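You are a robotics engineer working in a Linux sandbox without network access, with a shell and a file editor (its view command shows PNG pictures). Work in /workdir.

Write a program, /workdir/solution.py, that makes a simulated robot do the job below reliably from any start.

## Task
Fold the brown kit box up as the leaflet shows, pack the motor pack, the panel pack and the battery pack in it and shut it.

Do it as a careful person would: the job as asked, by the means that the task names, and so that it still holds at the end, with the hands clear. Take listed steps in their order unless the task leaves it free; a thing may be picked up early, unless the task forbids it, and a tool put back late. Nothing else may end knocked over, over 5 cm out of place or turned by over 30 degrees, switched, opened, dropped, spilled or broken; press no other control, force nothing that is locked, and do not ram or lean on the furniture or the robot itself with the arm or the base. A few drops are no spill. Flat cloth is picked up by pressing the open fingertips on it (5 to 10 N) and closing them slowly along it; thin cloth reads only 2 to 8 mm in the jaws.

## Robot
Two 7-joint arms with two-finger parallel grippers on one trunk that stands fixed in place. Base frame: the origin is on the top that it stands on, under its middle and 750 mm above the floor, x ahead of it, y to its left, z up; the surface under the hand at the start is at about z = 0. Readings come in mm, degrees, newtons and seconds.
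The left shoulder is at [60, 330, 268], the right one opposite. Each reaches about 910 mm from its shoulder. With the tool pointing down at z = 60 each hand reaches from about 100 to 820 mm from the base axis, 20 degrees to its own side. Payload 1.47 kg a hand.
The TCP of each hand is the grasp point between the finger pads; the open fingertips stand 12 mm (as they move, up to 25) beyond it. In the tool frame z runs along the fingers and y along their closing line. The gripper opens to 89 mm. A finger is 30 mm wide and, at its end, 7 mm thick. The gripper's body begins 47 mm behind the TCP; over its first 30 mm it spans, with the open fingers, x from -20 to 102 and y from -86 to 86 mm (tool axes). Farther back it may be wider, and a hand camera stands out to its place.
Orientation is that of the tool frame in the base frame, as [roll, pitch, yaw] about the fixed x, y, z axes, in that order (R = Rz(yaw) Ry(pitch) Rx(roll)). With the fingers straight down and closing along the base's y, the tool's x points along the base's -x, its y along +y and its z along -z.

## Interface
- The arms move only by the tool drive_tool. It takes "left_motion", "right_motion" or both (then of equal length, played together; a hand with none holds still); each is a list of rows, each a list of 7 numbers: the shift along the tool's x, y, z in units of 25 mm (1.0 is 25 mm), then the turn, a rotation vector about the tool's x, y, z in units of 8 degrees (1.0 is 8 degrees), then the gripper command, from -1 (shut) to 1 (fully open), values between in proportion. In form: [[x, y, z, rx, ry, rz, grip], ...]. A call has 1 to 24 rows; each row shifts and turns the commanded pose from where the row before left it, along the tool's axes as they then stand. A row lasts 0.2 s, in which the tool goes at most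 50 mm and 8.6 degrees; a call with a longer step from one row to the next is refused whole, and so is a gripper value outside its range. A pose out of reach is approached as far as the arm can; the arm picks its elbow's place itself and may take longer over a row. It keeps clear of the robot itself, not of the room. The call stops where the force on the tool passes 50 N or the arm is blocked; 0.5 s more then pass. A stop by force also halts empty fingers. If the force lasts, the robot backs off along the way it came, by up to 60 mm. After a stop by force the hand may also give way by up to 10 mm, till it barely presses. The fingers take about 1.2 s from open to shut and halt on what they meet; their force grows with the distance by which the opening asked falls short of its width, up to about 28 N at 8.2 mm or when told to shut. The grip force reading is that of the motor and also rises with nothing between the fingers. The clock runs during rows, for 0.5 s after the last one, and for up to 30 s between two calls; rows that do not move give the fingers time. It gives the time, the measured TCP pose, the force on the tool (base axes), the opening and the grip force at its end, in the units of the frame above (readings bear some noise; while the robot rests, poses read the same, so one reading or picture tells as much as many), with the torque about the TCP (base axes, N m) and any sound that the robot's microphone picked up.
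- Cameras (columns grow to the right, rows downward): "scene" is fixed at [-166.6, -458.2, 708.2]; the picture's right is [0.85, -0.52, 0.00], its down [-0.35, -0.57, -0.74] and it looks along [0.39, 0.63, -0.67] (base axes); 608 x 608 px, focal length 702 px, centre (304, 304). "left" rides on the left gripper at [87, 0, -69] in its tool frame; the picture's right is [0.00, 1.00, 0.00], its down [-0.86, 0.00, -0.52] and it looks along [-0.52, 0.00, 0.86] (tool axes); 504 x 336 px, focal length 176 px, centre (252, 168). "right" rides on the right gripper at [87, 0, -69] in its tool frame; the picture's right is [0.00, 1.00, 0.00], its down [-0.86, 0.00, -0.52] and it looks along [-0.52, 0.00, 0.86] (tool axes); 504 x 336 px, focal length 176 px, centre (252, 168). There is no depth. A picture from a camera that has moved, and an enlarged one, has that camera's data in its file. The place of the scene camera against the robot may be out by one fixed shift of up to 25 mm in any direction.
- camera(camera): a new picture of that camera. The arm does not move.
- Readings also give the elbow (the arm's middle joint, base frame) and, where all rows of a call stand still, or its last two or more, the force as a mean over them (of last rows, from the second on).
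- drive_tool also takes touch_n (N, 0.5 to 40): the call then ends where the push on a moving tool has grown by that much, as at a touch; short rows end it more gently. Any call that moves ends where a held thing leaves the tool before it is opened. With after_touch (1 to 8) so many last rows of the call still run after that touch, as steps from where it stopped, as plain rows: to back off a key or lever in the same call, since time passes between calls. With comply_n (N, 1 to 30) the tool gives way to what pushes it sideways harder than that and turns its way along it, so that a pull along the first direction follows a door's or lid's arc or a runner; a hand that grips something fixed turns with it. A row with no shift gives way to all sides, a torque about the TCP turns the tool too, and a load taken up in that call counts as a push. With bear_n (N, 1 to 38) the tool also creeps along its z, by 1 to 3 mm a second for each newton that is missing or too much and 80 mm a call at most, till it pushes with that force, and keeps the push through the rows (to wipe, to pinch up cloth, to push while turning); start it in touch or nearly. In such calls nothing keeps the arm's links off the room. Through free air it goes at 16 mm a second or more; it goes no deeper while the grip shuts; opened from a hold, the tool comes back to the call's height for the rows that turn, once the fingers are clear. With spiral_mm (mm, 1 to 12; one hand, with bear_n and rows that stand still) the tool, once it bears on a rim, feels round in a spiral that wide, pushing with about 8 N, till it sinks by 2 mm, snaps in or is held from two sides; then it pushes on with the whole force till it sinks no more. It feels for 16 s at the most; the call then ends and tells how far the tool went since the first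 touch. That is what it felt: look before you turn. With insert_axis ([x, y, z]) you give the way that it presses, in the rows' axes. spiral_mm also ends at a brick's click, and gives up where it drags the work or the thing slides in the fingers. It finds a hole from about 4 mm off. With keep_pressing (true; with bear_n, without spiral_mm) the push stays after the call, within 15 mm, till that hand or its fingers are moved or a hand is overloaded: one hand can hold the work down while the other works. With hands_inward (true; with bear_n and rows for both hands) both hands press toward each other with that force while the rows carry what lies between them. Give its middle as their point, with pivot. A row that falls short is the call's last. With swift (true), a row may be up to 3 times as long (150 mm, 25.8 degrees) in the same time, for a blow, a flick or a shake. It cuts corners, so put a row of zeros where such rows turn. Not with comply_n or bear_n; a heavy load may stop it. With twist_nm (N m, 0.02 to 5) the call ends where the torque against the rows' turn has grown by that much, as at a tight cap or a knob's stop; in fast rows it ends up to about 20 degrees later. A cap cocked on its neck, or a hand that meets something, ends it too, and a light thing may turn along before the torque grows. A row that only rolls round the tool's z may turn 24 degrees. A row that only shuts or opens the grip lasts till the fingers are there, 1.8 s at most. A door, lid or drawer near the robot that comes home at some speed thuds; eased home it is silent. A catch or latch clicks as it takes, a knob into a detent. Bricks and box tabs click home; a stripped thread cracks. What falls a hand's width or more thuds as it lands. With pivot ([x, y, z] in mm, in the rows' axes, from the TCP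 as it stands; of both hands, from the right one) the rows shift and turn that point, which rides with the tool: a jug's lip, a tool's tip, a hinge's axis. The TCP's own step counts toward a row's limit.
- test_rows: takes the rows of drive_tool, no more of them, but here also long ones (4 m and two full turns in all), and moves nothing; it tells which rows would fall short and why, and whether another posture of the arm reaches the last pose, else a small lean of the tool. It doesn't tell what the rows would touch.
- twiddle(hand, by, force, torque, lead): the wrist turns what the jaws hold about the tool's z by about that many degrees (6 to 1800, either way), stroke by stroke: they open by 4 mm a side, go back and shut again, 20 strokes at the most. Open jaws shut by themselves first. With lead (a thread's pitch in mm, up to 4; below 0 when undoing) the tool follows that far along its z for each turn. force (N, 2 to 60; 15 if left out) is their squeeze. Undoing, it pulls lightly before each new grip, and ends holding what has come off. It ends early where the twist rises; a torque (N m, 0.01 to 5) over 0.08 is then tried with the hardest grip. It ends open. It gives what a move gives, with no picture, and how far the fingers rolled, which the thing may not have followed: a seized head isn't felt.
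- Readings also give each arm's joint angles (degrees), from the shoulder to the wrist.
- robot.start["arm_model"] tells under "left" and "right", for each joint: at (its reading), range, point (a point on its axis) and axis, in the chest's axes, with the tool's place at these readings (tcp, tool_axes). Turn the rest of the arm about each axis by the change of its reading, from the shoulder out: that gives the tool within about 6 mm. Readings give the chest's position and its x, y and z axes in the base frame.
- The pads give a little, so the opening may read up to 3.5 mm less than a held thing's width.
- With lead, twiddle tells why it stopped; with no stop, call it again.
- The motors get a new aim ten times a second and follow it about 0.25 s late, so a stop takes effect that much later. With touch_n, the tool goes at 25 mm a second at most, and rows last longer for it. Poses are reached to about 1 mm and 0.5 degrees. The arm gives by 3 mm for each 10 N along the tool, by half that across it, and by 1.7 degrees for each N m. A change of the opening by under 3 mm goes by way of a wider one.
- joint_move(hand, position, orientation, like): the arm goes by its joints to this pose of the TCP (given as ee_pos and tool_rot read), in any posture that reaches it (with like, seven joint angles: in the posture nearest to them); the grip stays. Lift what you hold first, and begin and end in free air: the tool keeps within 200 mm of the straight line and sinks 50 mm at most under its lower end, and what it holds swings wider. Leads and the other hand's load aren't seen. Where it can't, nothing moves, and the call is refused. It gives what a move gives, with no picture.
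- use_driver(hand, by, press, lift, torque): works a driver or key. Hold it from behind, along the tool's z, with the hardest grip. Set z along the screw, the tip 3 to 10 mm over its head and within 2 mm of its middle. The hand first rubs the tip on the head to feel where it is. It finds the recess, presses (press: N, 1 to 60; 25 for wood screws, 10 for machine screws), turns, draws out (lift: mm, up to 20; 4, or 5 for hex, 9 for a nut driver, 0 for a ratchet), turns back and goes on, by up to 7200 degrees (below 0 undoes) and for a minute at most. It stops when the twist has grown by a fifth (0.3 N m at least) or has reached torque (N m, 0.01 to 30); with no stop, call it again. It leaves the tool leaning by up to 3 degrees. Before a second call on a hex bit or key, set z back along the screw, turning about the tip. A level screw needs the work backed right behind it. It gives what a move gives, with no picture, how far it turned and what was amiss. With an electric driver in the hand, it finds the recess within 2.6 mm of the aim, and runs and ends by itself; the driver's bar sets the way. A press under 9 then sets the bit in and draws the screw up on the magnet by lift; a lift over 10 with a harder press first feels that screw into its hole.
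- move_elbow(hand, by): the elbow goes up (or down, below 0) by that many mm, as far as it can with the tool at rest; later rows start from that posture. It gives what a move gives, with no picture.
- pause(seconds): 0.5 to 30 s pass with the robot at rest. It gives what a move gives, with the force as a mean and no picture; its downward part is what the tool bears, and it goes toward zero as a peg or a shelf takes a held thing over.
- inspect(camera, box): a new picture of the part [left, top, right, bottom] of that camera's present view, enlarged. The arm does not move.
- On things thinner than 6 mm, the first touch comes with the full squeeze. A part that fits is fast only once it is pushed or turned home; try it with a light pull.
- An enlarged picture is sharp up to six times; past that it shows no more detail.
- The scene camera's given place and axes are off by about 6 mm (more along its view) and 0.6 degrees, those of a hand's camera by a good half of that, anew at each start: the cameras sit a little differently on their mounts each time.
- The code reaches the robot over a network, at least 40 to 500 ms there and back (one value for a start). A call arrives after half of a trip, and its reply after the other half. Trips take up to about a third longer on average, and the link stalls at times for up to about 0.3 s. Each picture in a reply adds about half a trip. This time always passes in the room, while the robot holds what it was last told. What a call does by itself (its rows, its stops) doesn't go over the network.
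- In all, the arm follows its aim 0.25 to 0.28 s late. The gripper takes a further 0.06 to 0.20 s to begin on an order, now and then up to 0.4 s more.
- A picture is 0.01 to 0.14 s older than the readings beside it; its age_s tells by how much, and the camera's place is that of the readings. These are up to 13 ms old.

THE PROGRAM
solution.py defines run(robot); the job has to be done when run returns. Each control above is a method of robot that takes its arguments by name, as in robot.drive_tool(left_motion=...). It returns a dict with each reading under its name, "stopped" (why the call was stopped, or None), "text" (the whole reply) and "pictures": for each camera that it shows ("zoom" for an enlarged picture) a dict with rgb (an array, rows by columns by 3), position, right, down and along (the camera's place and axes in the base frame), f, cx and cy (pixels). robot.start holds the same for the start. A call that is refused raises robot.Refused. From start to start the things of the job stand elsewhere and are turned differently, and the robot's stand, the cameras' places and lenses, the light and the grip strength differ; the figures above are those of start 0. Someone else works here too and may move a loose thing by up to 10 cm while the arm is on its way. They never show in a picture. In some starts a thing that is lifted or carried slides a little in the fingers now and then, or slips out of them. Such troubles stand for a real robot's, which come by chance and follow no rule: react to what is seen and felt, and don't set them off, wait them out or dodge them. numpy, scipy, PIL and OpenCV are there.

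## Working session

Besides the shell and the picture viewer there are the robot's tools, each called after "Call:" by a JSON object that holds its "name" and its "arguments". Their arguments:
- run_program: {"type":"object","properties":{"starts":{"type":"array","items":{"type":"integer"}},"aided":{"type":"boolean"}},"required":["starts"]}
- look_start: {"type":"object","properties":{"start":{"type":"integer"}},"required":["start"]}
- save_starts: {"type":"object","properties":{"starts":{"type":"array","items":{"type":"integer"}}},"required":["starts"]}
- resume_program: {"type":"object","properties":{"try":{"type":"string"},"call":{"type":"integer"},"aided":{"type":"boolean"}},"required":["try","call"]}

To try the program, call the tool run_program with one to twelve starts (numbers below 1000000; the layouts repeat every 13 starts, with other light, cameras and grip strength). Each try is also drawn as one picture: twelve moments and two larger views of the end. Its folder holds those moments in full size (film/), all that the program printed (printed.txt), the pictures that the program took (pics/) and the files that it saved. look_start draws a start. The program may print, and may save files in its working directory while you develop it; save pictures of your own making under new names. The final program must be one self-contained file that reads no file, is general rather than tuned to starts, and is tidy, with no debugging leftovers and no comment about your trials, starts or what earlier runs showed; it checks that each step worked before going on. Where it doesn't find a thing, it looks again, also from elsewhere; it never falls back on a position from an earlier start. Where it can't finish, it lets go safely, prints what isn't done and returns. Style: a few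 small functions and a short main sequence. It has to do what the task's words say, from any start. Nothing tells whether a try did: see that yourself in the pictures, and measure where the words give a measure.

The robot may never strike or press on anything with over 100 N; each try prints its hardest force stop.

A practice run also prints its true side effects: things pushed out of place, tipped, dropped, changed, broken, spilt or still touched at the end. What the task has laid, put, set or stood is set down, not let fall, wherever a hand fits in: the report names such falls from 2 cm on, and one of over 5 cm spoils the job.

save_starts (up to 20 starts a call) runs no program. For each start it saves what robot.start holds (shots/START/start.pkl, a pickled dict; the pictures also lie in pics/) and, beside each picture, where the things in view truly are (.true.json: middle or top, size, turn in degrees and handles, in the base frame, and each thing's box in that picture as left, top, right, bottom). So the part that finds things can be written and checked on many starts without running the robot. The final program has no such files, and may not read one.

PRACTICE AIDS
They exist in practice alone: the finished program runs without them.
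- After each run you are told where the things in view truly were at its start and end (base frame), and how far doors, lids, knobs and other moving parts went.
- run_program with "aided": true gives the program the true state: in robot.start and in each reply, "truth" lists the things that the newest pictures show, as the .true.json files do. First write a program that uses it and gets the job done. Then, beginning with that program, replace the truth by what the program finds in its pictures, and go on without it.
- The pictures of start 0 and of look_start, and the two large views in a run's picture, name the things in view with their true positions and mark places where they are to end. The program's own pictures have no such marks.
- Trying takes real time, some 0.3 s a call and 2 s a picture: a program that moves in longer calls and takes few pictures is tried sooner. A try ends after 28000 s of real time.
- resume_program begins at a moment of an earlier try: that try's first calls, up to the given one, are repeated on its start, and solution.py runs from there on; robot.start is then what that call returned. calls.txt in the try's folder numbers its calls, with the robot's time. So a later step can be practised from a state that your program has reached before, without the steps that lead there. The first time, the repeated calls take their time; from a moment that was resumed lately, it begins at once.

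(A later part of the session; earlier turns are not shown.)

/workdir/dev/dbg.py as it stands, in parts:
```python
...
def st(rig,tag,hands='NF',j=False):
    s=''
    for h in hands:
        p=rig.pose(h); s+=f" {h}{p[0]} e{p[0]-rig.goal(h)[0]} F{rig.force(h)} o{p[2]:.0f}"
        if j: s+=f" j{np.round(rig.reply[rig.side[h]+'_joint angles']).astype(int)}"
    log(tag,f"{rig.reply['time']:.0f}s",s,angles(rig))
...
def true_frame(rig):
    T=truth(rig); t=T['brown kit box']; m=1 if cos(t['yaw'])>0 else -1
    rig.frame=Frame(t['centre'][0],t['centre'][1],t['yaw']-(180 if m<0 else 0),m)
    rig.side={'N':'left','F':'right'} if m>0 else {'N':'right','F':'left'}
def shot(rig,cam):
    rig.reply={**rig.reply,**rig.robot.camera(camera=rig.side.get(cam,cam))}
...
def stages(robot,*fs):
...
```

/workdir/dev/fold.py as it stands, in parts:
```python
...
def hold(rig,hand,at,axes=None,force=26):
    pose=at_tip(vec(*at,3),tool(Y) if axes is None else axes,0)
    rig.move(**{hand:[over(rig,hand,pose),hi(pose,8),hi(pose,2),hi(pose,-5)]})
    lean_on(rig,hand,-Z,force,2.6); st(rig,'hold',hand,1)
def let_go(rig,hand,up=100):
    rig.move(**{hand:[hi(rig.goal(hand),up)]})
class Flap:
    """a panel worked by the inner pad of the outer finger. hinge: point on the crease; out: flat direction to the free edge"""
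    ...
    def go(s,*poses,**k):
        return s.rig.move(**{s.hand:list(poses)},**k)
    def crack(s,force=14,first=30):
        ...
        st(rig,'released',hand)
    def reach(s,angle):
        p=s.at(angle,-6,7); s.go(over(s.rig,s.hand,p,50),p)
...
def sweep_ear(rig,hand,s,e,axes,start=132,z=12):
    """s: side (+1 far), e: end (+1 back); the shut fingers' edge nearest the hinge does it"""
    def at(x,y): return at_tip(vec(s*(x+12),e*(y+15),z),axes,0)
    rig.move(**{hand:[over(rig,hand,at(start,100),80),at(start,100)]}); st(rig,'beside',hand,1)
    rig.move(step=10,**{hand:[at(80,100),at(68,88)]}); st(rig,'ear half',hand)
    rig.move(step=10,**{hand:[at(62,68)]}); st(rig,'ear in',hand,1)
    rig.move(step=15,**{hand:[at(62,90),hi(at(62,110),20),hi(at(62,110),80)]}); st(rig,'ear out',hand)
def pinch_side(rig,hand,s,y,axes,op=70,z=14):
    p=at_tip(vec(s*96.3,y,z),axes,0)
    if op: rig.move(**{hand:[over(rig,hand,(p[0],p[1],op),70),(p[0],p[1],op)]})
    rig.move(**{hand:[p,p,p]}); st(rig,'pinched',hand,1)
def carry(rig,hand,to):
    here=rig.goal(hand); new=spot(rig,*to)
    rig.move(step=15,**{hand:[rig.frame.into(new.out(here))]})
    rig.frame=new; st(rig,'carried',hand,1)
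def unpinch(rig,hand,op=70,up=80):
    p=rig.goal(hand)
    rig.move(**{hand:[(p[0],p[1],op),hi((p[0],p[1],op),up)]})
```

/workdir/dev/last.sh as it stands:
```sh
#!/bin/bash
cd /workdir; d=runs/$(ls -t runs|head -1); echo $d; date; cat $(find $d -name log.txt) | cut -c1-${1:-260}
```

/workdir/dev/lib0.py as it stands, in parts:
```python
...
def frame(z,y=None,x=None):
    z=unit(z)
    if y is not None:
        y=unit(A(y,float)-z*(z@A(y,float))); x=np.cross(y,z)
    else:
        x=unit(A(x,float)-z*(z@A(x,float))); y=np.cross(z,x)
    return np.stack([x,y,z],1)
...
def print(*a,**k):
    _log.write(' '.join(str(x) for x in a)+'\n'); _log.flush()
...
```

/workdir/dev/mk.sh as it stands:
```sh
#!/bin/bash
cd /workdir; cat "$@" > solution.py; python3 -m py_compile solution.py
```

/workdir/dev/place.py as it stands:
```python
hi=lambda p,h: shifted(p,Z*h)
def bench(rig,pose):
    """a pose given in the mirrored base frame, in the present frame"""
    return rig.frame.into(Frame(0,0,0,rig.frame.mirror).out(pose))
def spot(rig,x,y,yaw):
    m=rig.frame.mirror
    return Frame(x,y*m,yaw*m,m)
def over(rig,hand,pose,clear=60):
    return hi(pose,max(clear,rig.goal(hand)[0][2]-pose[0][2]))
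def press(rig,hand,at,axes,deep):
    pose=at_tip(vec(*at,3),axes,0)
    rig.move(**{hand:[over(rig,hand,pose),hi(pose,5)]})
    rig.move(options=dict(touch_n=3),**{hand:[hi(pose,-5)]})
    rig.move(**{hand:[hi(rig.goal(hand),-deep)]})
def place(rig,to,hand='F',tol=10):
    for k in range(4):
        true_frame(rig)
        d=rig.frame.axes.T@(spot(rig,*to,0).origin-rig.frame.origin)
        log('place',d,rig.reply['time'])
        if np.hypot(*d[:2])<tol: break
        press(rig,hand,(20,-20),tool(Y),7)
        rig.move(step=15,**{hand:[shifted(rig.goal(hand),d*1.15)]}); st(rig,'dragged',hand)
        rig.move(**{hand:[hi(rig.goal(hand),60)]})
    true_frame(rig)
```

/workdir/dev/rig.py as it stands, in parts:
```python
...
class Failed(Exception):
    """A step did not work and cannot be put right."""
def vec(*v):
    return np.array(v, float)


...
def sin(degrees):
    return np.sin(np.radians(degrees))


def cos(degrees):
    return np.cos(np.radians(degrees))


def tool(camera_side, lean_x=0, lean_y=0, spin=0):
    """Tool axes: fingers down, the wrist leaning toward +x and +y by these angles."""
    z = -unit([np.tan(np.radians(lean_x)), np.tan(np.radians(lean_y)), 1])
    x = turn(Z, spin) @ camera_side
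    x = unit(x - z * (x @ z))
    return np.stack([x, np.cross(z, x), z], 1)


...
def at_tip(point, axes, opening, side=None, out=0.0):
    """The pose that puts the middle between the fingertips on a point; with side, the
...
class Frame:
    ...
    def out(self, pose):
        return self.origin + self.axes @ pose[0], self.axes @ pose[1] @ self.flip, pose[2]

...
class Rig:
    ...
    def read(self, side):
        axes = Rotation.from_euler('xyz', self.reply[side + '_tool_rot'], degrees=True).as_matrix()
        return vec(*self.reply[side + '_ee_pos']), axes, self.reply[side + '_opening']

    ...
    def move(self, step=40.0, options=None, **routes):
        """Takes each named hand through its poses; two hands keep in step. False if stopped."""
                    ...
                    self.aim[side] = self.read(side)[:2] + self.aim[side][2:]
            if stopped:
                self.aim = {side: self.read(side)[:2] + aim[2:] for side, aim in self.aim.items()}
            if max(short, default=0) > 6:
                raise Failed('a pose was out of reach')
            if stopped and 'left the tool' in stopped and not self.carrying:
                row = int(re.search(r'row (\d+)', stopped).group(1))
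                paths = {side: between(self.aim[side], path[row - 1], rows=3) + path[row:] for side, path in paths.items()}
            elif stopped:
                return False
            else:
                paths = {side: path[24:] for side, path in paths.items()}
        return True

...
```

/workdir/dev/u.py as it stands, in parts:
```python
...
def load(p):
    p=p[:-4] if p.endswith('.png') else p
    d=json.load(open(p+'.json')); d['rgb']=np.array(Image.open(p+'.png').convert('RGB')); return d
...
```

```bash
cd /workdir
sed -n 18,28p runs/023_start3/calls.txt; grep -n "swung\|beside\|released" runs/023_start3/log.txt | cut -c1-60 | head -5
cat > dev/x1.py <<'E'
def overfold(rig):
    ax=tool(Y,19)
    def at(th,r=38,off=0):
        return at_tip(vec(96.3+r*cos(th)+(1.5+off)*sin(th),0,1.5+r*sin(th)-(1.5+off)*cos(th))+X*6,ax,0)
    rig.move(F=[hi(at(35,60),60),at(35,60),at(35)])
    for top in (130,150,165):
        rig.move(F=[at(t) for t in np.r_[np.arange(45,top,8),top]]); st(rig,f'top {top}','F')
        rig.move(F=[at(t) for t in np.r_[np.arange(top,35,-8),35]]); st(rig,'free','F')
    rig.move(F=[at(35,65),hi(at(35,65),60)]); st(rig,'away','F'); shot(rig,'F')
    sweep_ear(rig,'F',1,-1,tool(Y,5),start=140)
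    sweep_ear(rig,'F',1,1,tool(Y,5),start=140)
def run(robot):
    stages(robot,overfold)
E
dev/mk.sh dev/rig.py dev/dbg.py dev/place.py dev/fold.py dev/x1.py
```

```text
18 28.8 s drive_tool
19 29.6 s drive_tool
20 30.4 s drive_tool
21 32.0 s drive_tool
22 33.4 s drive_tool
23 37.2 s drive_tool
24 39.0 s drive_tool
25 40.6 s drive_tool
26 42.8 s drive_tool
27 44.0 s drive_tool
28 46.4 s drive_tool
15:released 33s  F[126.5 -11.4  25.7] e[-0.1 -1.4 -1.1] F[-0
16:swung 37s  F[81.8 -9.7 49.9] e[ 2.9  0.3 -1.2] F[ 6.  -1.
17:beside 41s  F[ 147.7 -111.5   36.6] e[0. 0. 0.] F[-0.1 -0
21:beside 49s  F[145.3 115.7  38.4] e[0. 0. 0.] F[ 0.3 -0.6 
25:swung 60s  F[82.3 -8.  51.5] e[3.4 2.  0.4] F[5.4 1.4 1.7
```

Call:
{"name": "resume_program", "arguments": {"try": "023_start3", "call": 24, "aided": true}}

```text
start 3: the program ran to its end; ended at 80 s after 19 calls; force stops 0; side effects: kit box is still touched; picture: runs/024_start3/film.png
truly, at the start (base frame, mm): brown kit box middle [174.0, 145.0, 2.0], turned -12.0 degrees; motor pack middle [197.0, -169.0, 22.0], turned -63.0 degrees; brown kit box inside top [174.0, 147.0, 3.0], turned -12.0 degrees; panel pack middle [270.0, -140.0, 17.0], turned -72.0 degrees; battery pack middle [342.0, -111.0, 18.0], turned -60.0 degrees; box leaflet middle [473.0, 211.0, 133.0], turned -81.0 degrees; brown kit box right back ear middle [312.0, 213.0, 2.0], turned to 0.0 degrees (shut 90.0, open 0.0); brown kit box right side middle [292.0, 120.0, 2.0], turned to 0.0 degrees (shut 90.0, open 0.0); brown kit box right lid wing middle [321.0, 307.0, 2.0], turned to 0.0 degrees (shut 90.0, open 0.0); pack board middle [270.0, -140.0, 4.0], turned -68.0 degrees; brown kit box right front ear middle [272.0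, 25.0, 2.0], turned to -0.0 degrees (shut 90.0, open 0.0); brown kit box back wall middle [194.0, 239.0, 2.0], turned to -0.0 degrees (shut 90.0, open 0.0); brown kit box lid middle [213.0, 327.0, 2.0], turned to 0.0 degrees (shut 90.0, open 0.0); brown kit box lid flap middle [231.0, 411.0, 2.0], turned to 0.0 degrees (shut 90.0, open 0.0); brown kit box front wall middle [154.0, 52.0, 2.0], turned to -0.0 degrees (shut 90.0, open 0.0); brown kit box wall top middle [148.0, 25.0, 2.0], turned to -0.0 degrees (shut 90.0, open 0.0)
truly, at the end (base frame, mm): brown kit box middle [110.0, 147.0, 2.0], turned -15.0 degrees; motor pack middle [197.0, -169.0, 22.0], turned -63.0 degrees; brown kit box inside top [110.0, 149.0, 3.0], turned -15.0 degrees; panel pack middle [270.0, -140.0, 17.0], turned -72.0 degrees; battery pack middle [342.0, -111.0, 18.0], turned -60.0 degrees; brown kit box front wall middle [85.0, 55.0, 2.0], turned to 0.1 degrees (shut 90.0, open 0.0); brown kit box left front ear middle [-32.0, 85.0, 2.0], turned to 0.1 degrees (shut 90.0, open 0.0); brown kit box wall top middle [78.0, 29.0, 2.0], turned to -0.0 degrees (shut 90.0, open 0.0); brown kit box left side middle [-7.0, 179.0, 2.0], turned to 0.2 degrees (shut 90.0, open 0.0); brown kit box right back ear middle [211.0, 210.0, 29.0], turned to 46.8 degrees (shut 90.0, open 0.0); brown kit box inner wall middle [71.0, 3.0, 2.0], turned to -0.0 degrees (shut 90.0, open 0.0); brown kit box right lid wing middle [266.0, 301.0, 2.0], turned to 0.1 degrees (shut 90.0, open 0.0); brown kit box right front ear middle [165.0, 40.0, 29.0], turned to 43.9 degrees (shut 90.0, open 0.0); brown kit box back wall middle [135.0, 240.0, 2.0], turned to 0.0 degrees (shut 90.0, open 0.0); brown kit box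 lid middle [158.0, 327.0, 2.0], turned to -0.0 degrees (shut 90.0, open 0.0); brown kit box right side middle [207.0, 121.0, 25.0], turned to 80.0 degrees (shut 90.0, open 0.0)
truly, parts that move: brown kit box right back ear turns from 90 (shut) to 0 (open) degrees: 0 at the start, -21 to 96.6 on the way, 46.8 at the end; brown kit box right side turns from 90 (shut) to 0 (open) degrees: 0 at the start, 0 to 145.3 on the way, 80 at the end; brown kit box right lid wing turns from 90 (shut) to 0 (open) degrees: 0 at the start, 0 to 0.1 on the way, 0.1 at the end; brown kit box right front ear turns from 90 (shut) to 0 (open) degrees: -0 at the start, -21.1 to 90.7 on the way, 43.9 at the end; brown kit box back wall turns from 90 (shut) to 0 (open) degrees: -0 at the start, -0 to 0.1 on the way, 0 at the end; brown kit box lid turns from 90 (shut) to 0 (open) degrees: 0 at the start, 0 to 0 on the way, -0 at the end; brown kit box lid flap turns from 90 (shut) to 0 (open) degrees: 0 at the start, 0 to 0 on the way, 0 at the end; brown kit box front wall turns from 90 (shut) to 0 (open) degrees: -0 at the start, -0 to 0.1 on the way, 0.1 at the end
```

```bash
cd /workdir && dev/last.sh 200
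```

```text
runs/024_start3
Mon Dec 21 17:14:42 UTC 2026
top 130 44s  F[87.3  1.2 54.3] e[ 0.3  1.2 -0.3] F[1.9 0.  1.5] o0 fs=126 box[0 0 2] 1 t0
free 47s  F[146.4   1.1  46.2] e[4.2 1.1 1.1] F[ 5.7 -1.5  5.9] o0 fs=41 box[0 0 2] 1 t0
top 150 50s  F[79.6  0.3 47.5] e[1.5 0.3 2.7] F[ 4.6 -4.4 10.8] o0 fbe=-10 ffe=-10 fs=140 box[0 0 2] 1 t0
free 54s  F[146.7   1.1  46.8] e[4.5 1.1 1.7] F[ 5.6 -2.4  5.6] o0 fs=42 box[0 0 2] 1 t0
top 165 58s  F[77.5  0.3 44.5] e[3.6 0.3 8.7] F[ 7.  -8.9 20.8] o0 fbe=-21 ffe=-21 fs=145 box[0 0 1] 1 t0
free 62s  F[146.8   1.1  47.4] e[4.6 1.1 2.3] F[ 5.3 -2.9  6. ] o0 fbe=-4 ffe=-4 fs=44 box[0 0 2] 1 t0
away 64s  F[163.7   0.4 118.9] e[0. 0. 0.] F[-0.3 -0.3  0.7] o0 fbe=-8 ffe=-8 fs=62 box[0 0 2] 1 t0
beside 66s  F[ 153.9 -116.3   36.4] e[0. 0. 0.] F[ 0.  -0.5 -0.2] o0 j[ 65   4  -4 150  11  28 -22] fbe=-8 ffe=-8 fs=62 box[0 0 2] 1 t0
ear half 68s  F[  82.6 -101.9   36.9] e[0. 0. 0.] F[ 0.8 -0.7 -0.7] o0 fbe=-8 ffe=54 fs=85 box[0 0 2] 1 t0
ear in 69s  F[ 76.  -83.7  35.7] e[-0.1 -0.7 -0.6] F[ 1.3 -1.6  0. ] o0 j[ 71   7   3 146  10  27  -9] fbe=-8 ffe=91 fs=85 box[0 0 2] 1 t0
ear out 71s  F[  76.4 -125.3  117. ] e[0. 0. 0.] F[-0.2  0.7  0.6] o0 fbe=-8 ffe=44 fs=80 box[0 0 2] 1 t0
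beside 74s  F[153.9 113.5  34.9] e[0. 0. 0.] F[-0.5  0.2 -0.3] o0 j[ 68  38  -3  97   9  46 -14] fbe=-8 ffe=44 fs=80 box[0 0 2] 1 t0
ear half 76s  F[ 82.9 103.4  36.9] e[0. 0. 0.] F[-0.1  0.8  0.5] o0 fbe=50 ffe=44 fs=86 box[0 0 2] 1 t0
ear in 77s  F[76.9 83.7 36.3] e[0. 0. 0.] F[1.5 0.9 0.6] o0 j[ 74  32  -1 107   8  41  -7] fbe=97 ffe=44 fs=86 box[0 0 2] 1 t0
ear out 80s  F[ 75.8 124.8 117.2] e[0. 0. 0.] F[-0.9  1.2 -0.1] o0 fbe=47 ffe=44 fs=80 box[ 0 -1  2] 1 t0
==== overfold done, calls 17
```

```bash
cd /workdir
tail -3 runs/024_start3/calls.txt
cat > dev/x1.py <<'E'
def earover(rig):
    e=-1
    def at(a,r=36,z=20):
        # ear direction at angle a; finger's face flat on the ear's outer face
        d=vec(-sin(a),e*cos(a),0); n=vec(cos(a),e*sin(a),0)
        return at_tip(vec(96.3,e*68.2,z)+d*r+n*9.5,tool(Y,spin=np.clip(e*(a-180),-80,80)),0)
    rig.move(F=[hi(at(30),70),at(30)])
    for top in (120,135,145,155,165):
        rig.move(F=[at(t) for t in np.r_[np.arange(45,top,10),top]]); st(rig,f'top {top}','F')
        rig.move(F=[at(t) for t in np.r_[np.arange(top,35,-10),35]]); st(rig,'free','F')
def run(robot):
    stages(robot,earover)
E
python3 - <<'E'
s=open('/workdir/dev/x1.py').read()
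s=s.replace("tool(Y,spin=np.clip(e*(a-180),-80,80))","tool(Y,spin=np.clip(180-a,0,90))")
open('/workdir/dev/x1.py','w').write(s)
E
dev/mk.sh dev/rig.py dev/dbg.py dev/place.py dev/fold.py dev/x1.py
```

```text
41 77.4 s drive_tool
42 79.8 s drive_tool
43 79.9 s inspect
```

```bash
cd /workdir && cat > dev/x1.py <<'E'
def earover(rig):
    e=-1
    def at(a,r=40,z=20):
        d=vec(-sin(a),e*cos(a),0); n=vec(cos(a),e*sin(a),0)
        return at_tip(vec(97,e*68.2,z)+d*r+n*1.5+vec(np.interp(a,[80,100],[7,-7]),-15,0),tool(Y),0)
    rig.move(F=[hi(at(25),80),at(25)])
    for top in (120,135,145,155,165):
        rig.move(F=[at(t) for t in np.r_[np.arange(45,top,10),top]]); st(rig,f'top {top}','F')
        rig.move(F=[at(t) for t in np.r_[np.arange(top,35,-10),35]]); st(rig,'free','F')
def run(robot):
    stages(robot,earover)
E
dev/mk.sh dev/rig.py dev/dbg.py dev/place.py dev/fold.py dev/x1.py
```

```text
(no output)
```

Call:
{"name": "resume_program", "arguments": {"try": "024_start3", "call": 42, "aided": true}}

```text
start 3: the program ran to its end; ended at 112 s after 13 calls; force stops 0; side effects: kit box is still touched; picture: runs/025_start3/film.png
truly, at the start (base frame, mm): brown kit box middle [174.0, 145.0, 2.0], turned -12.0 degrees; motor pack middle [197.0, -169.0, 22.0], turned -63.0 degrees; brown kit box inside top [174.0, 147.0, 3.0], turned -12.0 degrees; panel pack middle [270.0, -140.0, 17.0], turned -72.0 degrees; battery pack middle [342.0, -111.0, 18.0], turned -60.0 degrees; box leaflet middle [473.0, 211.0, 133.0], turned -81.0 degrees; brown kit box right back ear middle [312.0, 213.0, 2.0], turned to 0.0 degrees (shut 90.0, open 0.0); brown kit box right side middle [292.0, 120.0, 2.0], turned to 0.0 degrees (shut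 90.0, open 0.0); brown kit box right lid wing middle [321.0, 307.0, 2.0], turned to 0.0 degrees (shut 90.0, open 0.0); pack board middle [270.0, -140.0, 4.0], turned -68.0 degrees; brown kit box right front ear middle [272.0, 25.0, 2.0], turned to -0.0 degrees (shut 90.0, open 0.0); brown kit box back wall middle [194.0, 239.0, 2.0], turned to -0.0 degrees (shut 90.0, open 0.0); brown kit box lid middle [213.0, 327.0, 2.0], turned to 0.0 degrees (shut 90.0, open 0.0); brown kit box lid flap middle [231.0, 411.0, 2.0], turned to 0.0 degrees (shut 90.0, open 0.0); brown kit box front wall middle [154.0, 52.0, 2.0], turned to -0.0 degrees (shut 90.0, open 0.0); brown kit box wall top middle [148.0, 25.0, 2.0], turned to -0.0 degrees (shut 90.0, open 0.0)
truly, at the end (base frame, mm): brown kit box middle [110.0, 147.0, 2.0], turned -15.0 degrees; brown kit box inside top [111.0, 149.0, 3.0], turned -15.0 degrees; panel pack middle [270.0, -140.0, 17.0], turned -72.0 degrees; battery pack middle [342.0, -111.0, 18.0], turned -60.0 degrees; brown kit box right front ear middle [170.0, 56.0, 36.0], turned to 80.9 degrees (shut 90.0, open 0.0); brown kit box front wall middle [85.0, 55.0, 2.0], turned to 0.1 degrees (shut 90.0, open 0.0); brown kit box left front ear middle [-32.0, 84.0, 2.0], turned to 0.0 degrees (shut 90.0, open 0.0); brown kit box wall top middle [78.0, 28.0, 2.0], turned to -0.0 degrees (shut 90.0, open 0.0); brown kit box left side middle [-6.0, 178.0, 2.0], turned to 0.2 degrees (shut 90.0, open 0.0); brown kit box inner wall middle [71.0, 2.0, 2.0], turned to -0.0 degrees (shut 90.0, open 0.0); brown kit box right side middle [214.0, 119.0, 23.0], turned to 62.4 degrees (shut 90.0, open 0.0); brown kit box back wall middle [135.0, 240.0, 2.0], turned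 to 0.0 degrees (shut 90.0, open 0.0); brown kit box left back ear middle [18.0, 270.0, 2.0], turned to 0.2 degrees (shut 90.0, open 0.0); pack board middle [270.0, -140.0, 4.0], turned -68.0 degrees; brown kit box right back ear middle [220.0, 207.0, 32.0], turned to 46.7 degrees (shut 90.0, open 0.0); brown kit box lid middle [158.0, 327.0, 2.0], turned to -0.0 degrees (shut 90.0, open 0.0)
truly, parts that move: brown kit box right back ear turns from 90 (shut) to 0 (open) degrees: 0 at the start, -20.7 to 97.1 on the way, 46.7 at the end; brown kit box right side turns from 90 (shut) to 0 (open) degrees: 0 at the start, 0 to 145.1 on the way, 62.4 at the end; brown kit box right lid wing turns from 90 (shut) to 0 (open) degrees: 0 at the start, 0 to 0.1 on the way, 0.1 at the end; brown kit box right front ear turns from 90 (shut) to 0 (open) degrees: -0 at the start, -20.8 to 149 on the way, 80.9 at the end; brown kit box back wall turns from 90 (shut) to 0 (open) degrees: -0 at the start, -0 to 0.1 on the way, 0 at the end; brown kit box lid turns from 90 (shut) to 0 (open) degrees: 0 at the start, 0 to 0 on the way, -0 at the end; brown kit box lid flap turns from 90 (shut) to 0 (open) degrees: 0 at the start, 0 to 0 on the way, 0 at the end; brown kit box front wall turns from 90 (shut) to 0 (open) degrees: -0 at the start, -0 to 0.1 on the way, 0.1 at the end
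```

```bash
cd /workdir && dev/last.sh 200
```

```text
runs/025_start3
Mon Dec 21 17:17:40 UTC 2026
top 120 85s  F[ 55.6 -64.7  44. ] e[0. 0. 0.] F[-0.3  0.4  0.3] o0 fbe=47 ffe=118 fs=78 box[0 0 2] 0 t0
free 87s  F[  82.2 -118.3   44. ] e[0. 0. 0.] F[0. 0. 0.] o0 fbe=47 ffe=59 fs=76 box[0 0 2] 0 t0
top 135 90s  F[ 60.3 -55.3  44.9] e[0. 0. 0.] F[-0.3 -0.2 -0.1] o0 fbe=47 ffe=130 fs=74 box[0 0 2] 0 t0
free 93s  F[  82.6 -116.5   44.1] e[0. 0. 0.] F[0.4 0.4 0. ] o0 fbe=47 ffe=66 fs=73 box[0 0 2] 0 t0
top 145 96s  F[ 64.7 -51.4  46. ] e[0. 0. 0.] F[-0.5 -0.6 -0.3] o0 fbe=47 ffe=137 fs=69 box[0 0 2] 0 t0
free 98s  F[  83.6 -117.    42.9] e[0. 0. 0.] F[-0.5  0.9  0.3] o0 fbe=47 ffe=72 fs=69 box[0 0 2] 0 t0
top 155 102s  F[ 70.6 -48.3  44.3] e[0. 0. 0.] F[-1.2 -0.7  0.5] o0 fbe=47 ffe=146 fs=68 box[0 0 2] 0 t0
free 105s  F[  82.3 -117.    44.6] e[0. 0. 0.] F[-0.1  0.1 -0.1] o0 fbe=47 ffe=77 fs=68 box[0 0 2] 0 t0
top 165 108s  F[ 77.7 -43.7  43.6] e[-0.5  1.3 -0.8] F[-2.3 -0.4 -1.2] o0 fbe=47 ffe=149 fs=39 box[0 0 2] 0 t0
free 111s  F[  82.6 -116.6   44.8] e[0. 0. 0.] F[-0.6  0.7 -0.3] o0 fbe=47 ffe=81 fs=62 box[0 0 2] 0 t0
==== earover done, calls 11
```

```bash
cd /workdir
cat runs/015*/log.txt | cut -c1-260; python3 -c "
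import pickle; S=pickle.load(open('shots/0/start.pkl','rb')); print(S.keys()); print(S['text'][:1500])"
```

```text
every row is in reach
F +y 30 -150 ok | -100 36:body | -50 68:body | 0 85:body | 50 57:body | 100 -30:body | 150 ok | 200 140:body | 260 173:body
F +y 110 -150 ok | -100 12:body | -50 10:body | 0 58:body | 50 12:body | 100 -32:body | 150 ok | 200 139:other arm | 260 161:other arm
F +x 30 -150 ok | -100 ok | -50 55:body | 0 71:body | 50 54:body | 100 -30:body | 150 ok | 200 110:other arm | 260 157:body
F +x 110 -150 ok | -100 ok | -50 22:body | 0 51:body | 50 21:body | 100 -30:body | 150 68:other arm | 200 111:other arm | 260 154:other arm
F -y 30 -150 144:joint 4, 7 at  | -100 -19:body | -50 57:body | 0 85:body | 50 69:body | 100 36:body | 150 -4:body | 200 110:other arm | 260 165:body
F -y 110 -150 -10:body | -100 ok | -50 12:body | 0 58:body | 50 15:body | 100 15:body | 150 -34:body | 200 114:other arm | 260 148:other arm
F -x 30 -150 ok | -100 ok | -50 60:body | 0 124:body | 50 61:body | 100 -31:body | 150 ok | 200 111:other arm | 260 187:body
F -x 110 -150 ok | -100 ok | -50 29:body | 0 103:body | 50 31:body | 100 -30:body | 150 ok | 200 111:other arm | 260 198:other arm
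+y 46s  N[280.1  50.2 250. ] e[0. 0. 0.] F[-0.8  0.2 -0.3] o0 j[ 49 -23   2 136   1  67 141] 
N +y 30 0 85:body | 25 82:body | 50 57:body | 75 ok | 100 -18:body | 125 74:body | 150 144:joint 4, 7 at  | 175 180:body | 200 206:body
N +y 110 0 58:body | 25 49:body | 50 12:body | 75 ok | 100 ok | 125 ok | 150 -10:body | 175 120:joint 4, 7 at  | 200 148:joint 4, 7 at 
dict_keys(['stopped', 'text', 'time', 'left_ee_pos', 'left_tool_rot', 'left_contact_force', 'left_ft_torque', 'left_opening', 'left_gripper_force', 'left_joint angles', 'left_elbow', 'right_ee_pos', 'right_tool_rot', 'right_contact_force', 'right_ft_torque', 'right_opening', 'right_gripper_force', 'right_joint angles', 'right_elbow', 'chest position', 'chest axes', 'pictures', 'arm_model'])
time: 0.0
left_ee_pos: [605.1, 202.6, 238.2]
left_tool_rot: [-180.0, 0.0, -179.9]
left_contact_force: [0.6, 0.6, -0.4]
left_ft_torque: [-0.01, 0.02, 0.02]
left_opening: 89.0
left_gripper_force: 0.0
left_joint angles: [-26.6, 23.6, 48.4, 93.1, -18.3, 71.7, -154.7]
left_elbow: [212.6, 364.4, 525.0]
right_ee_pos: [432.7, -164.4, 266.5]
right_tool_rot: [-180.0, 0.0, -180.0]
right_contact_force: [0.2, 0.4, -0.2]
right_ft_torque: [0.02, -0.03, -0.03]
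right_opening: 88.4
right_gripper_force: 0.1
right_joint angles: [82.9, -22.6, -51.4, 123.8, -18.4, 71.7, -140.3]
right_elbow: [88.0, -416.0, 551.0]
chest position: [-0.2, 0.1, 268.2]
chest axes: [[1.0, 0.0004, 0.0], [-0.0004, 1.0, 0.0], [0.0, 0.0, 1.0]]
```

View /workdir/runs/023_start3/film/11_107s.png

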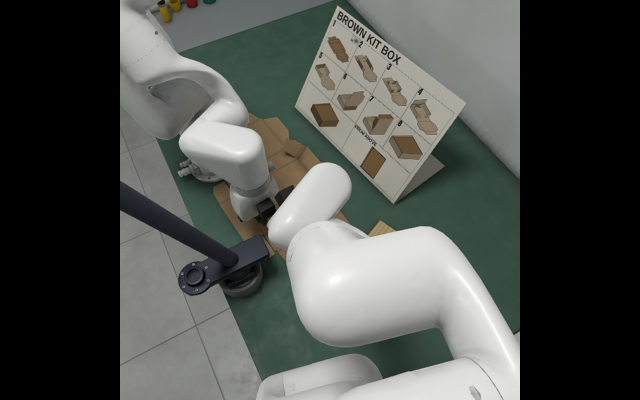

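```bash
cd /workdir
python3 - <<'E'
s=open('/workdir/dev/fold.py').read()
a=s.index('    def reach(s'); b=s.index('def pinch_side')
s=s[:a]+'''    def face(s,angle,r,lean=15,op=24):
        """fingertip on the outer face"""
        p=s.hinge+s.out*(r*cos(angle)+1.5*sin(angle)-s.off)+Z*(r*sin(angle)-1.5*cos(angle))
        return at_tip(p,tool(s.axes[:,0]*(1,1,0),lean*s.out[0],lean*s.out[1]),op,s.out)
    def fold(s,top=162):
        r=s.length-11
        s.go(*[s.at(a,1.5,np.interp(a,[50,80],[7,11]),None if a<55 else 34) for a in np.arange(12,81,6)],*[s.face(a,r) for a in np.r_[np.arange(90,top,8),top,top]]); st(s.rig,'folded',s.hand,1)
        s.go(*[s.face(a,r) for a in np.arange(top-12,70,-12)],s.face(70,r,op=40),hi(s.face(70,r,op=40),70)); st(s.rig,'left',s.hand)
def sweep_ear(rig,hand,s,e,axes,r=36,z=14,top=150):
    """s: side (+1 far), e: end (+1 back); the shut fingers' edge nearest the hinge does it"""
    def at(a,r=r,out=0):
        d=vec(-s*sin(a),e*cos(a),0); n=vec(s*cos(a),e*sin(a),0)
        return at_tip(vec(s*98,e*68.2,z)+d*r+n*(1.5+out)+vec(s*np.interp(a,[80,100],[7,-7]),e*15,0),axes,0)
    start=at(0,27,18)
    rig.move(**{hand:[over(rig,hand,start,70),start]}); st(rig,'beside',hand,1)
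    rig.move(**{hand:[at(0,27)]+[at(a,min(r,27+a/4)) for a in np.r_[np.arange(15,top,12),top,top]]}); st(rig,'ear in',hand,1)
    rig.move(**{hand:[at(a) for a in np.arange(top-15,55,-15)]+[at(60),hi(at(60),70)]}); st(rig,'ear out',hand)
'''+s[b:]
open('/workdir/dev/fold.py','w').write(s)
E
cat > dev/s2.py <<'E'
def onbox(rig,x,y):
    return bench(rig,(vec(x,y,0),np.eye(3),0))[0][:2]
def baxes(rig,axes):
    return bench(rig,(vec(0,0,0),axes,0))[1]
def far_half(rig):
    rig.move(N=[bench(rig,(vec(330,330,300),tool(-Y),0))],F=[bench(rig,(vec(250,-50,250),tool(Y),0))]); st(rig,'parked',j=1)
    place(rig,(108,146))
    yaw=rig.frame.yaw*rig.frame.mirror
    ax=baxes(rig,tool(-X,-6,-10,spin=min(yaw,0)))
    rig.move(F=[bench(rig,(vec(280,0,150),tool(Y),45))])
    rig.move(N=[bench(rig,(vec(220,150,250),tool(-X,spin=45),0)),at_tip(vec(*onbox(rig,44,112),120),ax,0)]); st(rig,'over',j=1)
    hold(rig,'N',onbox(rig,44,112),ax)
    side=Flap(rig,'F',vec(96.3,-10,1.5),X,48.7,Y); side.crack(); side.fold()
    sweep_ear(rig,'F',1,-1,tool(Y,8))
    sweep_ear(rig,'F',1,1,tool(Y,8))
    pinch_side(rig,'F',1,0,tool(Y),60)
    let_go(rig,'N',120)
    carry(rig,'F',(188,148,7))
    unpinch(rig,'F',40); st(rig,'free')
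def near_half(rig):
    true_frame(rig)
    rig.move(F=[at_tip(vec(60,-200,150),tool(Y),45)])
    rig.move(N=[at_tip(vec(0,-30,170),tool(-Y),0),at_tip(vec(55,5,150),tool(X,10),0)]); st(rig,'N over','N',1)
    hold(rig,'N',(55,5),tool(X,10))
    rig.move(F=[at_tip(vec(-30,-150,130),tool(Y),45),at_tip(vec(-90,-40,120),tool(Y),45)]); st(rig,'F over','F',1)
    side=Flap(rig,'F',vec(-96.3,-5,1.5),-X,48.7,Y); side.crack(); side.fold()
    sweep_ear(rig,'F',-1,-1,tool(Y,10,20))
def run(robot):
    stages(robot,far_half,near_half)
E
dev/mk.sh dev/rig.py dev/dbg.py dev/place.py dev/fold.py dev/s2.py
```

```text
(no output)
```

Call:
{"name": "run_program", "arguments": {"starts": [3], "aided": true}}

```text
start 3: the program ran to its end; ended at 77 s after 40 calls; force stops 2, the hardest at 64 N; side effects: kit box is still touched; picture: runs/026_start3/film.png
truly, at the start (base frame, mm): brown kit box middle [174.0, 145.0, 2.0], turned -12.0 degrees; motor pack middle [197.0, -169.0, 22.0], turned -63.0 degrees; brown kit box inside top [174.0, 147.0, 3.0], turned -12.0 degrees; panel pack middle [270.0, -140.0, 17.0], turned -72.0 degrees; battery pack middle [342.0, -111.0, 18.0], turned -60.0 degrees; box leaflet middle [473.0, 211.0, 133.0], turned -81.0 degrees; brown kit box right back ear middle [312.0, 213.0, 2.0], turned to 0.0 degrees (shut 90.0, open 0.0); brown kit box right side middle [292.0, 120.0, 2.0], turned to 0.0 degrees (shut 90.0, open 0.0); brown kit box right lid wing middle [321.0, 307.0, 2.0], turned to 0.0 degrees (shut 90.0, open 0.0); pack board middle [270.0, -140.0, 4.0], turned -68.0 degrees; brown kit box right front ear middle [272.0, 25.0, 2.0], turned to -0.0 degrees (shut 90.0, open 0.0); brown kit box back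 wall middle [194.0, 239.0, 2.0], turned to -0.0 degrees (shut 90.0, open 0.0); brown kit box lid middle [213.0, 327.0, 2.0], turned to 0.0 degrees (shut 90.0, open 0.0); brown kit box lid flap middle [231.0, 411.0, 2.0], turned to 0.0 degrees (shut 90.0, open 0.0); brown kit box front wall middle [154.0, 52.0, 2.0], turned to -0.0 degrees (shut 90.0, open 0.0); brown kit box wall top middle [148.0, 25.0, 2.0], turned to -0.0 degrees (shut 90.0, open 0.0)
truly, at the end (base frame, mm): brown kit box middle [127.0, 181.0, 2.0], turned 9.0 degrees; motor pack middle [197.0, -169.0, 22.0], turned -63.0 degrees; brown kit box inside top [127.0, 182.0, 3.0], turned 9.0 degrees; panel pack middle [270.0, -140.0, 17.0], turned -72.0 degrees; battery pack middle [342.0, -111.0, 18.0], turned -60.0 degrees; brown kit box right side middle [242.0, 199.0, 16.0], turned to 37.0 degrees (shut 90.0, open 0.0); brown kit box back wall middle [112.0, 275.0, 2.0], turned to 0.2 degrees (shut 90.0, open 0.0); brown kit box right back ear middle [227.0, 293.0, 15.0], turned to -3.0 degrees (shut 90.0, open 0.0); brown kit box front wall middle [143.0, 86.0, 2.0], turned to 0.0 degrees (shut 90.0, open 0.0); brown kit box right front ear middle [254.0, 103.0, 20.0], turned to 11.1 degrees (shut 90.0, open 0.0); brown kit box wall top middle [147.0, 59.0, 2.0], turned to 0.5 degrees (shut 90.0, open 0.0); brown kit box left front ear middle [24.0, 65.0, 2.0], turned to 0.8 degrees (shut 90.0, open 0.0); brown kit box left side middle [8.0, 161.0, 2.0], turned to 0.3 degrees (shut 90.0, open 0.0); brown kit box inner wall middle [151.0, 32.0, 2.0], turned to 0.1 degrees (shut 90.0, open 0.0); brown kit box lid middle [98.0, 364.0, 2.0], turned to -0.1 degrees (shut 90.0, open 0.0); brown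 kit box right lid wing middle [206.0, 385.0, 2.0], turned to 0.1 degrees (shut 90.0, open 0.0)
truly, parts that move: brown kit box right back ear turns from 90 (shut) to 0 (open) degrees: 0 at the start, -26.5 to 0.2 on the way, -3 at the end; brown kit box right side turns from 90 (shut) to 0 (open) degrees: 0 at the start, 0 to 146.8 on the way, 37 at the end; brown kit box right lid wing turns from 90 (shut) to 0 (open) degrees: 0 at the start, 0 to 0.1 on the way, 0.1 at the end; brown kit box right front ear turns from 90 (shut) to 0 (open) degrees: -0 at the start, -26.5 to 11.3 on the way, 11.1 at the end; brown kit box back wall turns from 90 (shut) to 0 (open) degrees: -0 at the start, -0.1 to 0.2 on the way, 0.2 at the end; brown kit box lid turns from 90 (shut) to 0 (open) degrees: 0 at the start, -0.1 to 0 on the way, -0.1 at the end; brown kit box lid flap turns from 90 (shut) to 0 (open) degrees: 0 at the start, 0 to 0 on the way, 0 at the end; brown kit box front wall turns from 90 (shut) to 0 (open) degrees: -0 at the start, -0 to 0.9 on the way, 0 at the end
```

```bash
cd /workdir && dev/last.sh 200 | tail -n +14
```

```text
lean 3 8.1 30s  F[119.1  -8.   27.5] e[8.6 2.  1.7] F[12.9  1.7 -0.3] o47 fs=2 box[-3 -1  2] 1 t0
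  dz 0.5 off 4.0 more 10.1
first 32s  F[112.2  -8.3  50.5] e[7.4 1.7 0.1] F[9.4 0.1 2.3] o47 fs=32 box[-3 -1  2] 1 t0
released 33s  F[125.6 -10.2  26.6] e[0. 0. 0.] F[ 0.4  0.1 -0.1] o45 fs=10 box[-3 -1  2] 1 t0
folded 39s  F[57.3 -8.7 49.2] e[5.4 1.3 7.4] F[10.  -8.3 16.6] o25 j[ 73  18   0 128  24  38 -20] fbe=-25 ffe=-25 fs=146 box[-4 -1  2] 2 t0
left 42s  F[ 94.1 -10.8 133.9] e[0. 0. 0.] F[-0.8  1.4  0.6] o40 fbe=-11 ffe=-11 fs=75 box[-4 -1  2] 2 t0
beside 43s  F[ 135.9 -104.9   54.5] e[ 8.   5.3 16.4] F[ 10.8 -11.   33.1] o0 j[ 65   2  -1 148  16  32 -23] fbe=-10 ffe=-10 fs=64 box[-4  0  2] 3 t0
   ! stopped in row 3 (right hand): the force on the tool passed its limit at 55 N (the readings are from after the stop); the commanded pose is now the measured one
ear in 44s  F[ 125.1 -107.    56.4] e[0. 0. 0.] F[ 0.8  0.4 -0.1] o6 j[ 65   1   0 149  16  32 -21] fbe=-10 ffe=2 fs=79 box[-5  0  2] 4 t0
ear out 47s  F[  76.2 -103.   108.5] e[0. 0. 0.] F[-0.6 -0.3 -0.8] o0 fbe=-10 ffe=11 fs=75 box[-48  23   2] 8 t0
beside 49s  F[129.2 110.5  36.7] e[0. 0. 0.] F[ 0.3 -0.6 -0.5] o0 j[ 66  37   2  98  10  47 -13] fbe=-10 ffe=11 fs=75 box[-48  24   2] 8 t0
ear in 53s  F[74.9 52.8 38.7] e[0. 0. 0.] F[-0.4 -0.5  0.2] o0 j[ 69  27   4 114  10  39  -9] fbe=-10 ffe=11 fs=75 box[-51  22   2] 9 t0
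ear out 56s  F[ 77.3 102.9 109.5] e[0. 0. 0.] F[-0.7  0.3  1.2] o0 fbe=-10 ffe=11 fs=75 box[-52  24   2] 10 t0
pinched 59s  F[95.8 -2.6 38. ] e[0. 0. 0.] F[0.1 0.  1.8] o0 j[ 72  19   1 128   0  33  -1] ffe=11 fs=13 box[-52  23   2] 9 t0
carried 62s  F[97.5 -1.1 38.5] e[0. 0. 0.] F[-0.5  0.3  0.6] o0 j[ 64  28   2 112  -1  40 -31] ffe=11 fs=13 box[-49  37   2] 4 t0
free 64s  N[-154.5  -28.7  145.6] e[-0.  -0.4  0.3] F[0.6 0.4 0. ] o0 F[ 97.7  -2.7 118.2] e[0. 0. 0.] F[ 0.2 -0.5 -0.7] o40 fbe=-3 ffe=11 fs=36 box[-58  40   2] 2 t0
==== far_half done, calls 35
   ! stopped in row 21 (left hand): the force on the tool passed its limit at 64 N (the readings are from after the stop) (hand on the other arm); the commanded pose is now the measured one
N over 70s  N[ 17.8 -24.8 195.9] e[0. 0. 0.] F[0.3 0.2 0.6] o0 j[ 24 -70  33 163  27  85 -14] fbe=-3 ffe=11 fs=36 box[0 0 2] 0 t0
lean 0 0.0 74s  N[54.2  3.8 29.2] e[-5.1 -1.2  7.2] F[-12.    6.7  36.1] o0 fbe=-3 ffe=11 fs=37 box[1 0 1] 0 t0
hold 74s  N[54.2  3.8 29.2] e[-5.1 -1.2  7.2] F[-12.    6.7  36.1] o0 j[ 30 -28  18 180  30  37  31] fbe=-3 ffe=11 fs=37 box[1 0 1] 0 t0
   ! right hand out of reach, approached as far as the arm can: row 7 (row 7: the arm would meet the other arm; short by 21.0 mm and 0.0 degrees)
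FAILED a pose was out of reach
at 76s  N[54.5  3.7 29.2] e[-4.8 -1.3  7.2] F[-10.6   5.7  35.4] o0 j[ 30 -28  18 180  30  37  31] F[-79.9 -57.7 144.9] e[0. 0. 0.] F[-0.5  0.4  0.8] o45 j[ 72   0  19 132  -2  47  -8] fbe=-3 ffe=11 f
```

```bash
cd /workdir && python3 - <<'E'
s=open('/workdir/dev/rig.py').read()
s=s.replace("""            elif stopped:
                return False""","""            elif stopped and not options:
                raise Failed(stopped)
            elif stopped:
                return False""")
open('/workdir/dev/rig.py','w').write(s)
s=open('/workdir/dev/fold.py').read()
s=s.replace("start=at(0,27,18)","start=at(0,27,out)").replace("z=14,top=150)","z=14,top=150,out=38)")
open('/workdir/dev/fold.py','w').write(s)
s=open('/workdir/dev/s2.py').read()
s=s.replace("rig.move(F=[at_tip(vec(60,-200,150),tool(Y),45)])","rig.move(F=[at_tip(vec(60,-290,150),tool(Y),45)])")
s=s.replace("sweep_ear(rig,'F',-1,-1,tool(Y,10,20))","sweep_ear(rig,'F',-1,-1,tool(Y,10,20),out=28)")
open('/workdir/dev/s2.py','w').write(s)
E
dev/mk.sh dev/rig.py dev/dbg.py dev/place.py dev/fold.py dev/s2.py
```

```text
(no output)
```

Call:
{"name": "run_program", "arguments": {"starts": [3], "aided": true}}

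```text
start 3: the program ran to its end; ended at 80 s after 43 calls; force stops 0; side effects: kit box is still touched; picture: runs/027_start3/film.png
truly, at the start (base frame, mm): brown kit box middle [174.0, 145.0, 2.0], turned -12.0 degrees; motor pack middle [197.0, -169.0, 22.0], turned -63.0 degrees; brown kit box inside top [174.0, 147.0, 3.0], turned -12.0 degrees; panel pack middle [270.0, -140.0, 17.0], turned -72.0 degrees; battery pack middle [342.0, -111.0, 18.0], turned -60.0 degrees; box leaflet middle [473.0, 211.0, 133.0], turned -81.0 degrees; brown kit box right back ear middle [312.0, 213.0, 2.0], turned to 0.0 degrees (shut 90.0, open 0.0); brown kit box right side middle [292.0, 120.0, 2.0], turned to 0.0 degrees (shut 90.0, open 0.0); brown kit box right lid wing middle [321.0, 307.0, 2.0], turned to 0.0 degrees (shut 90.0, open 0.0); pack board middle [270.0, -140.0, 4.0], turned -68.0 degrees; brown kit box right front ear middle [272.0, 25.0, 2.0], turned to -0.0 degrees (shut 90.0, open 0.0); brown kit box back wall middle [194.0, 239.0, 2.0], turned to -0.0 degrees (shut 90.0, open 0.0); brown kit box lid middle [213.0, 327.0, 2.0], turned to 0.0 degrees (shut 90.0, open 0.0); brown kit box lid flap middle [231.0, 411.0, 2.0], turned to 0.0 degrees (shut 90.0, open 0.0); brown kit box front wall middle [154.0, 52.0, 2.0], turned to -0.0 degrees (shut 90.0, open 0.0); brown kit box wall top middle [148.0, 25.0, 2.0], turned to -0.0 degrees (shut 90.0, open 0.0)
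truly, at the end (base frame, mm): brown kit box middle [187.0, 152.0, 2.0], turned 7.0 degrees; motor pack middle [197.0, -169.0, 22.0], turned -63.0 degrees; brown kit box inside top [187.0, 154.0, 3.0], turned 7.0 degrees; panel pack middle [270.0, -140.0, 17.0], turned -72.0 degrees; battery pack middle [342.0, -111.0, 18.0], turned -60.0 degrees; brown kit box right side middle [289.0, 164.0, 25.0], turned to 75.3 degrees (shut 90.0, open 0.0); brown kit box right back ear middle [255.0, 234.0, 31.0], turned to 79.0 degrees (shut 90.0, open 0.0); brown kit box right front ear middle [271.0, 85.0, 32.0], turned to 73.6 degrees (shut 90.0, open 0.0); brown kit box back wall middle [176.0, 247.0, 2.0], turned to 0.2 degrees (shut 90.0, open 0.0); brown kit box front wall middle [198.0, 57.0, 2.0], turned to 0.1 degrees (shut 90.0, open 0.0); brown kit box wall top middle [202.0, 30.0, 2.0], turned to 0.0 degrees (shut 90.0, open 0.0); brown kit box left side middle [67.0, 138.0, 2.0], turned to 0.3 degrees (shut 90.0, open 0.0); brown kit box left front ear middle [79.0, 41.0, 2.0], turned to 0.2 degrees (shut 90.0, open 0.0); brown kit box inner wall middle [205.0, 3.0, 2.0], turned to 0.0 degrees (shut 90.0, open 0.0); brown kit box right lid wing middle [274.0, 353.0, 2.0], turned to 0.1 degrees (shut 90.0, open 0.0); brown kit box lid middle [165.0, 337.0, 2.0], turned to -0.0 degrees (shut 90.0, open 0.0)
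truly, parts that move: brown kit box right back ear turns from 90 (shut) to 0 (open) degrees: 0 at the start, -25.1 to 153.5 on the way, 79 at the end; brown kit box right side turns from 90 (shut) to 0 (open) degrees: 0 at the start, 0 to 146.4 on the way, 75.3 at the end; brown kit box right lid wing turns from 90 (shut) to 0 (open) degrees: 0 at the start, 0 to 0.1 on the way, 0.1 at the end; brown kit box right front ear turns from 90 (shut) to 0 (open) degrees: -0 at the start, -25.1 to 143.9 on the way, 73.6 at the end; brown kit box back wall turns from 90 (shut) to 0 (open) degrees: -0 at the start, -0 to 0.2 on the way, 0.2 at the end; brown kit box lid turns from 90 (shut) to 0 (open) degrees: 0 at the start, 0 to 0 on the way, -0 at the end; brown kit box lid flap turns from 90 (shut) to 0 (open) degrees: 0 at the start, 0 to 0 on the way, 0 at the end; brown kit box front wall turns from 90 (shut) to 0 (open) degrees: -0 at the start, -0 to 0.1 on the way, 0.1 at the end
```

```bash
cd /workdir && dev/last.sh 200 | tail -n +18
```

```text
folded 39s  F[57.3 -8.  49.5] e[5.4 2.  7.7] F[ 9.4 -7.2 14.9] o25 j[ 70  18   3 128  22  38 -18] fbe=-24 ffe=-24 fs=146 box[-4  0  2] 2 t0
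left 41s  F[ 94.1 -10.3 133.8] e[0. 0. 0.] F[-1.   0.5 -0.7] o40 fbe=-10 ffe=-10 fs=75 box[-4  0  2] 2 t0
beside 43s  F[ 149.1 -108.    40.5] e[0. 0. 0.] F[0.1 0.  0.2] o0 j[ 64   5  -2 147  16  31 -25] fbe=-10 ffe=-10 fs=75 box[-4  0  2] 2 t0
ear in 47s  F[ 72.6 -53.6  36.7] e[0. 0. 0.] F[ 0.1 -0.5  0.3] o0 j[ 74  12   0 138  16  30 -14] fbe=-10 ffe=144 fs=70 box[-4  0  2] 2 t0
ear out 49s  F[  76.8 -101.3  109.3] e[0. 0. 0.] F[-0.   0.8  1.2] o0 fbe=-10 ffe=74 fs=68 box[-4  0  2] 2 t0
beside 51s  F[149.3 109.9  35.3] e[0. 0. 0.] F[-0.3 -0.7  0.3] o0 j[ 66  38  -2  97  13  47 -17] fbe=-10 ffe=74 fs=68 box[-4 -1  2] 2 t0
ear in 55s  F[74.3 52.7 39.1] e[0. 0. 0.] F[-0.9  0.9 -0.1] o0 j[ 74  27  -2 114  14  39 -11] fbe=154 ffe=74 fs=67 box[-3 -1  2] 2 t0
ear out 58s  F[ 77.2 103.  108.5] e[0. 0. 0.] F[-0.1 -0.  -0.4] o0 fbe=79 ffe=74 fs=65 box[-3 -1  2] 2 t0
pinched 60s  F[93.7  0.3 38.5] e[-2.6  0.3  0.1] F[-3.  -0.7  0.8] o4 j[ 78  19  -5 127   3  34  -3] fbe=79 ffe=74 fs=90 box[-3 -1  2] 2 t0
carried 64s  F[97.1  2.1 38.4] e[0. 0. 0.] F[-0.8 -0.3 -0.3] o3 j[ 67  29  -1 112   1  40 -32] fbe=79 ffe=74 fs=90 box[1 5 2] 0 t0
free 65s  N[-150.9  -25.   139.1] e[-0.1 -0.2  0.2] F[-0.5  0.4  0.7] o0 F[ 97.1   1.  119.8] e[0. 0. 0.] F[-0.7  1.   1.1] o40 fbe=79 ffe=74 fs=75 box[-1  4  2] 0 t0
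==== far_half done, calls 35
N over 74s  N[ 58.3   5.4 174. ] e[0. 0. 0.] F[-0.3  0.2 -0.6] o0 j[ -3 -44  35 156  30  75  18] fbe=79 ffe=74 fs=75 box[0 0 2] 0 t0
lean 1 1.7 77s  N[61.8  5.7 28.7] e[2.5 0.7 8.4] F[-8.3  6.4 29.1] o0 fbe=79 ffe=74 fs=75 box[0 0 2] 0 t0
hold 77s  N[61.8  5.7 28.7] e[2.5 0.7 8.4] F[-8.3  6.4 29.1] o0 j[-10 -16  54 166  35  36  18] fbe=79 ffe=74 fs=75 box[0 0 2] 0 t0
   ! right hand out of reach, approached as far as the arm can: row 9 (row 9: the arm would meet the other arm; short by 4.0 mm and 0.0 degrees)
F over 79s  F[-86.5 -43.1 143.6] e[0. 0. 0.] F[-0.9  0.4 -0.5] o45 j[ 70  -1  14 132   0  48 -13] fbe=79 ffe=74 fs=75 box[0 0 2] 0 t0
   ! right hand out of reach, approached as far as the arm can: row 1 (row 1: the arm would meet the other arm; short by 29.0 mm and 2.0 degrees)
FAILED a pose was out of reach
at 80s  N[62.1  5.5 28.7] e[2.9 0.5 8.4] F[-8.1  5.8 28.6] o0 j[-10 -16  54 166  35  36  18] F[-87.5 -42.8 143.7] e[0. 0. 0.] F[-0.1 -0.2 -0.2] o45 j[ 70  -1  14 133   0  48 -13] fbe=79 ffe=74 fs=75 b
```

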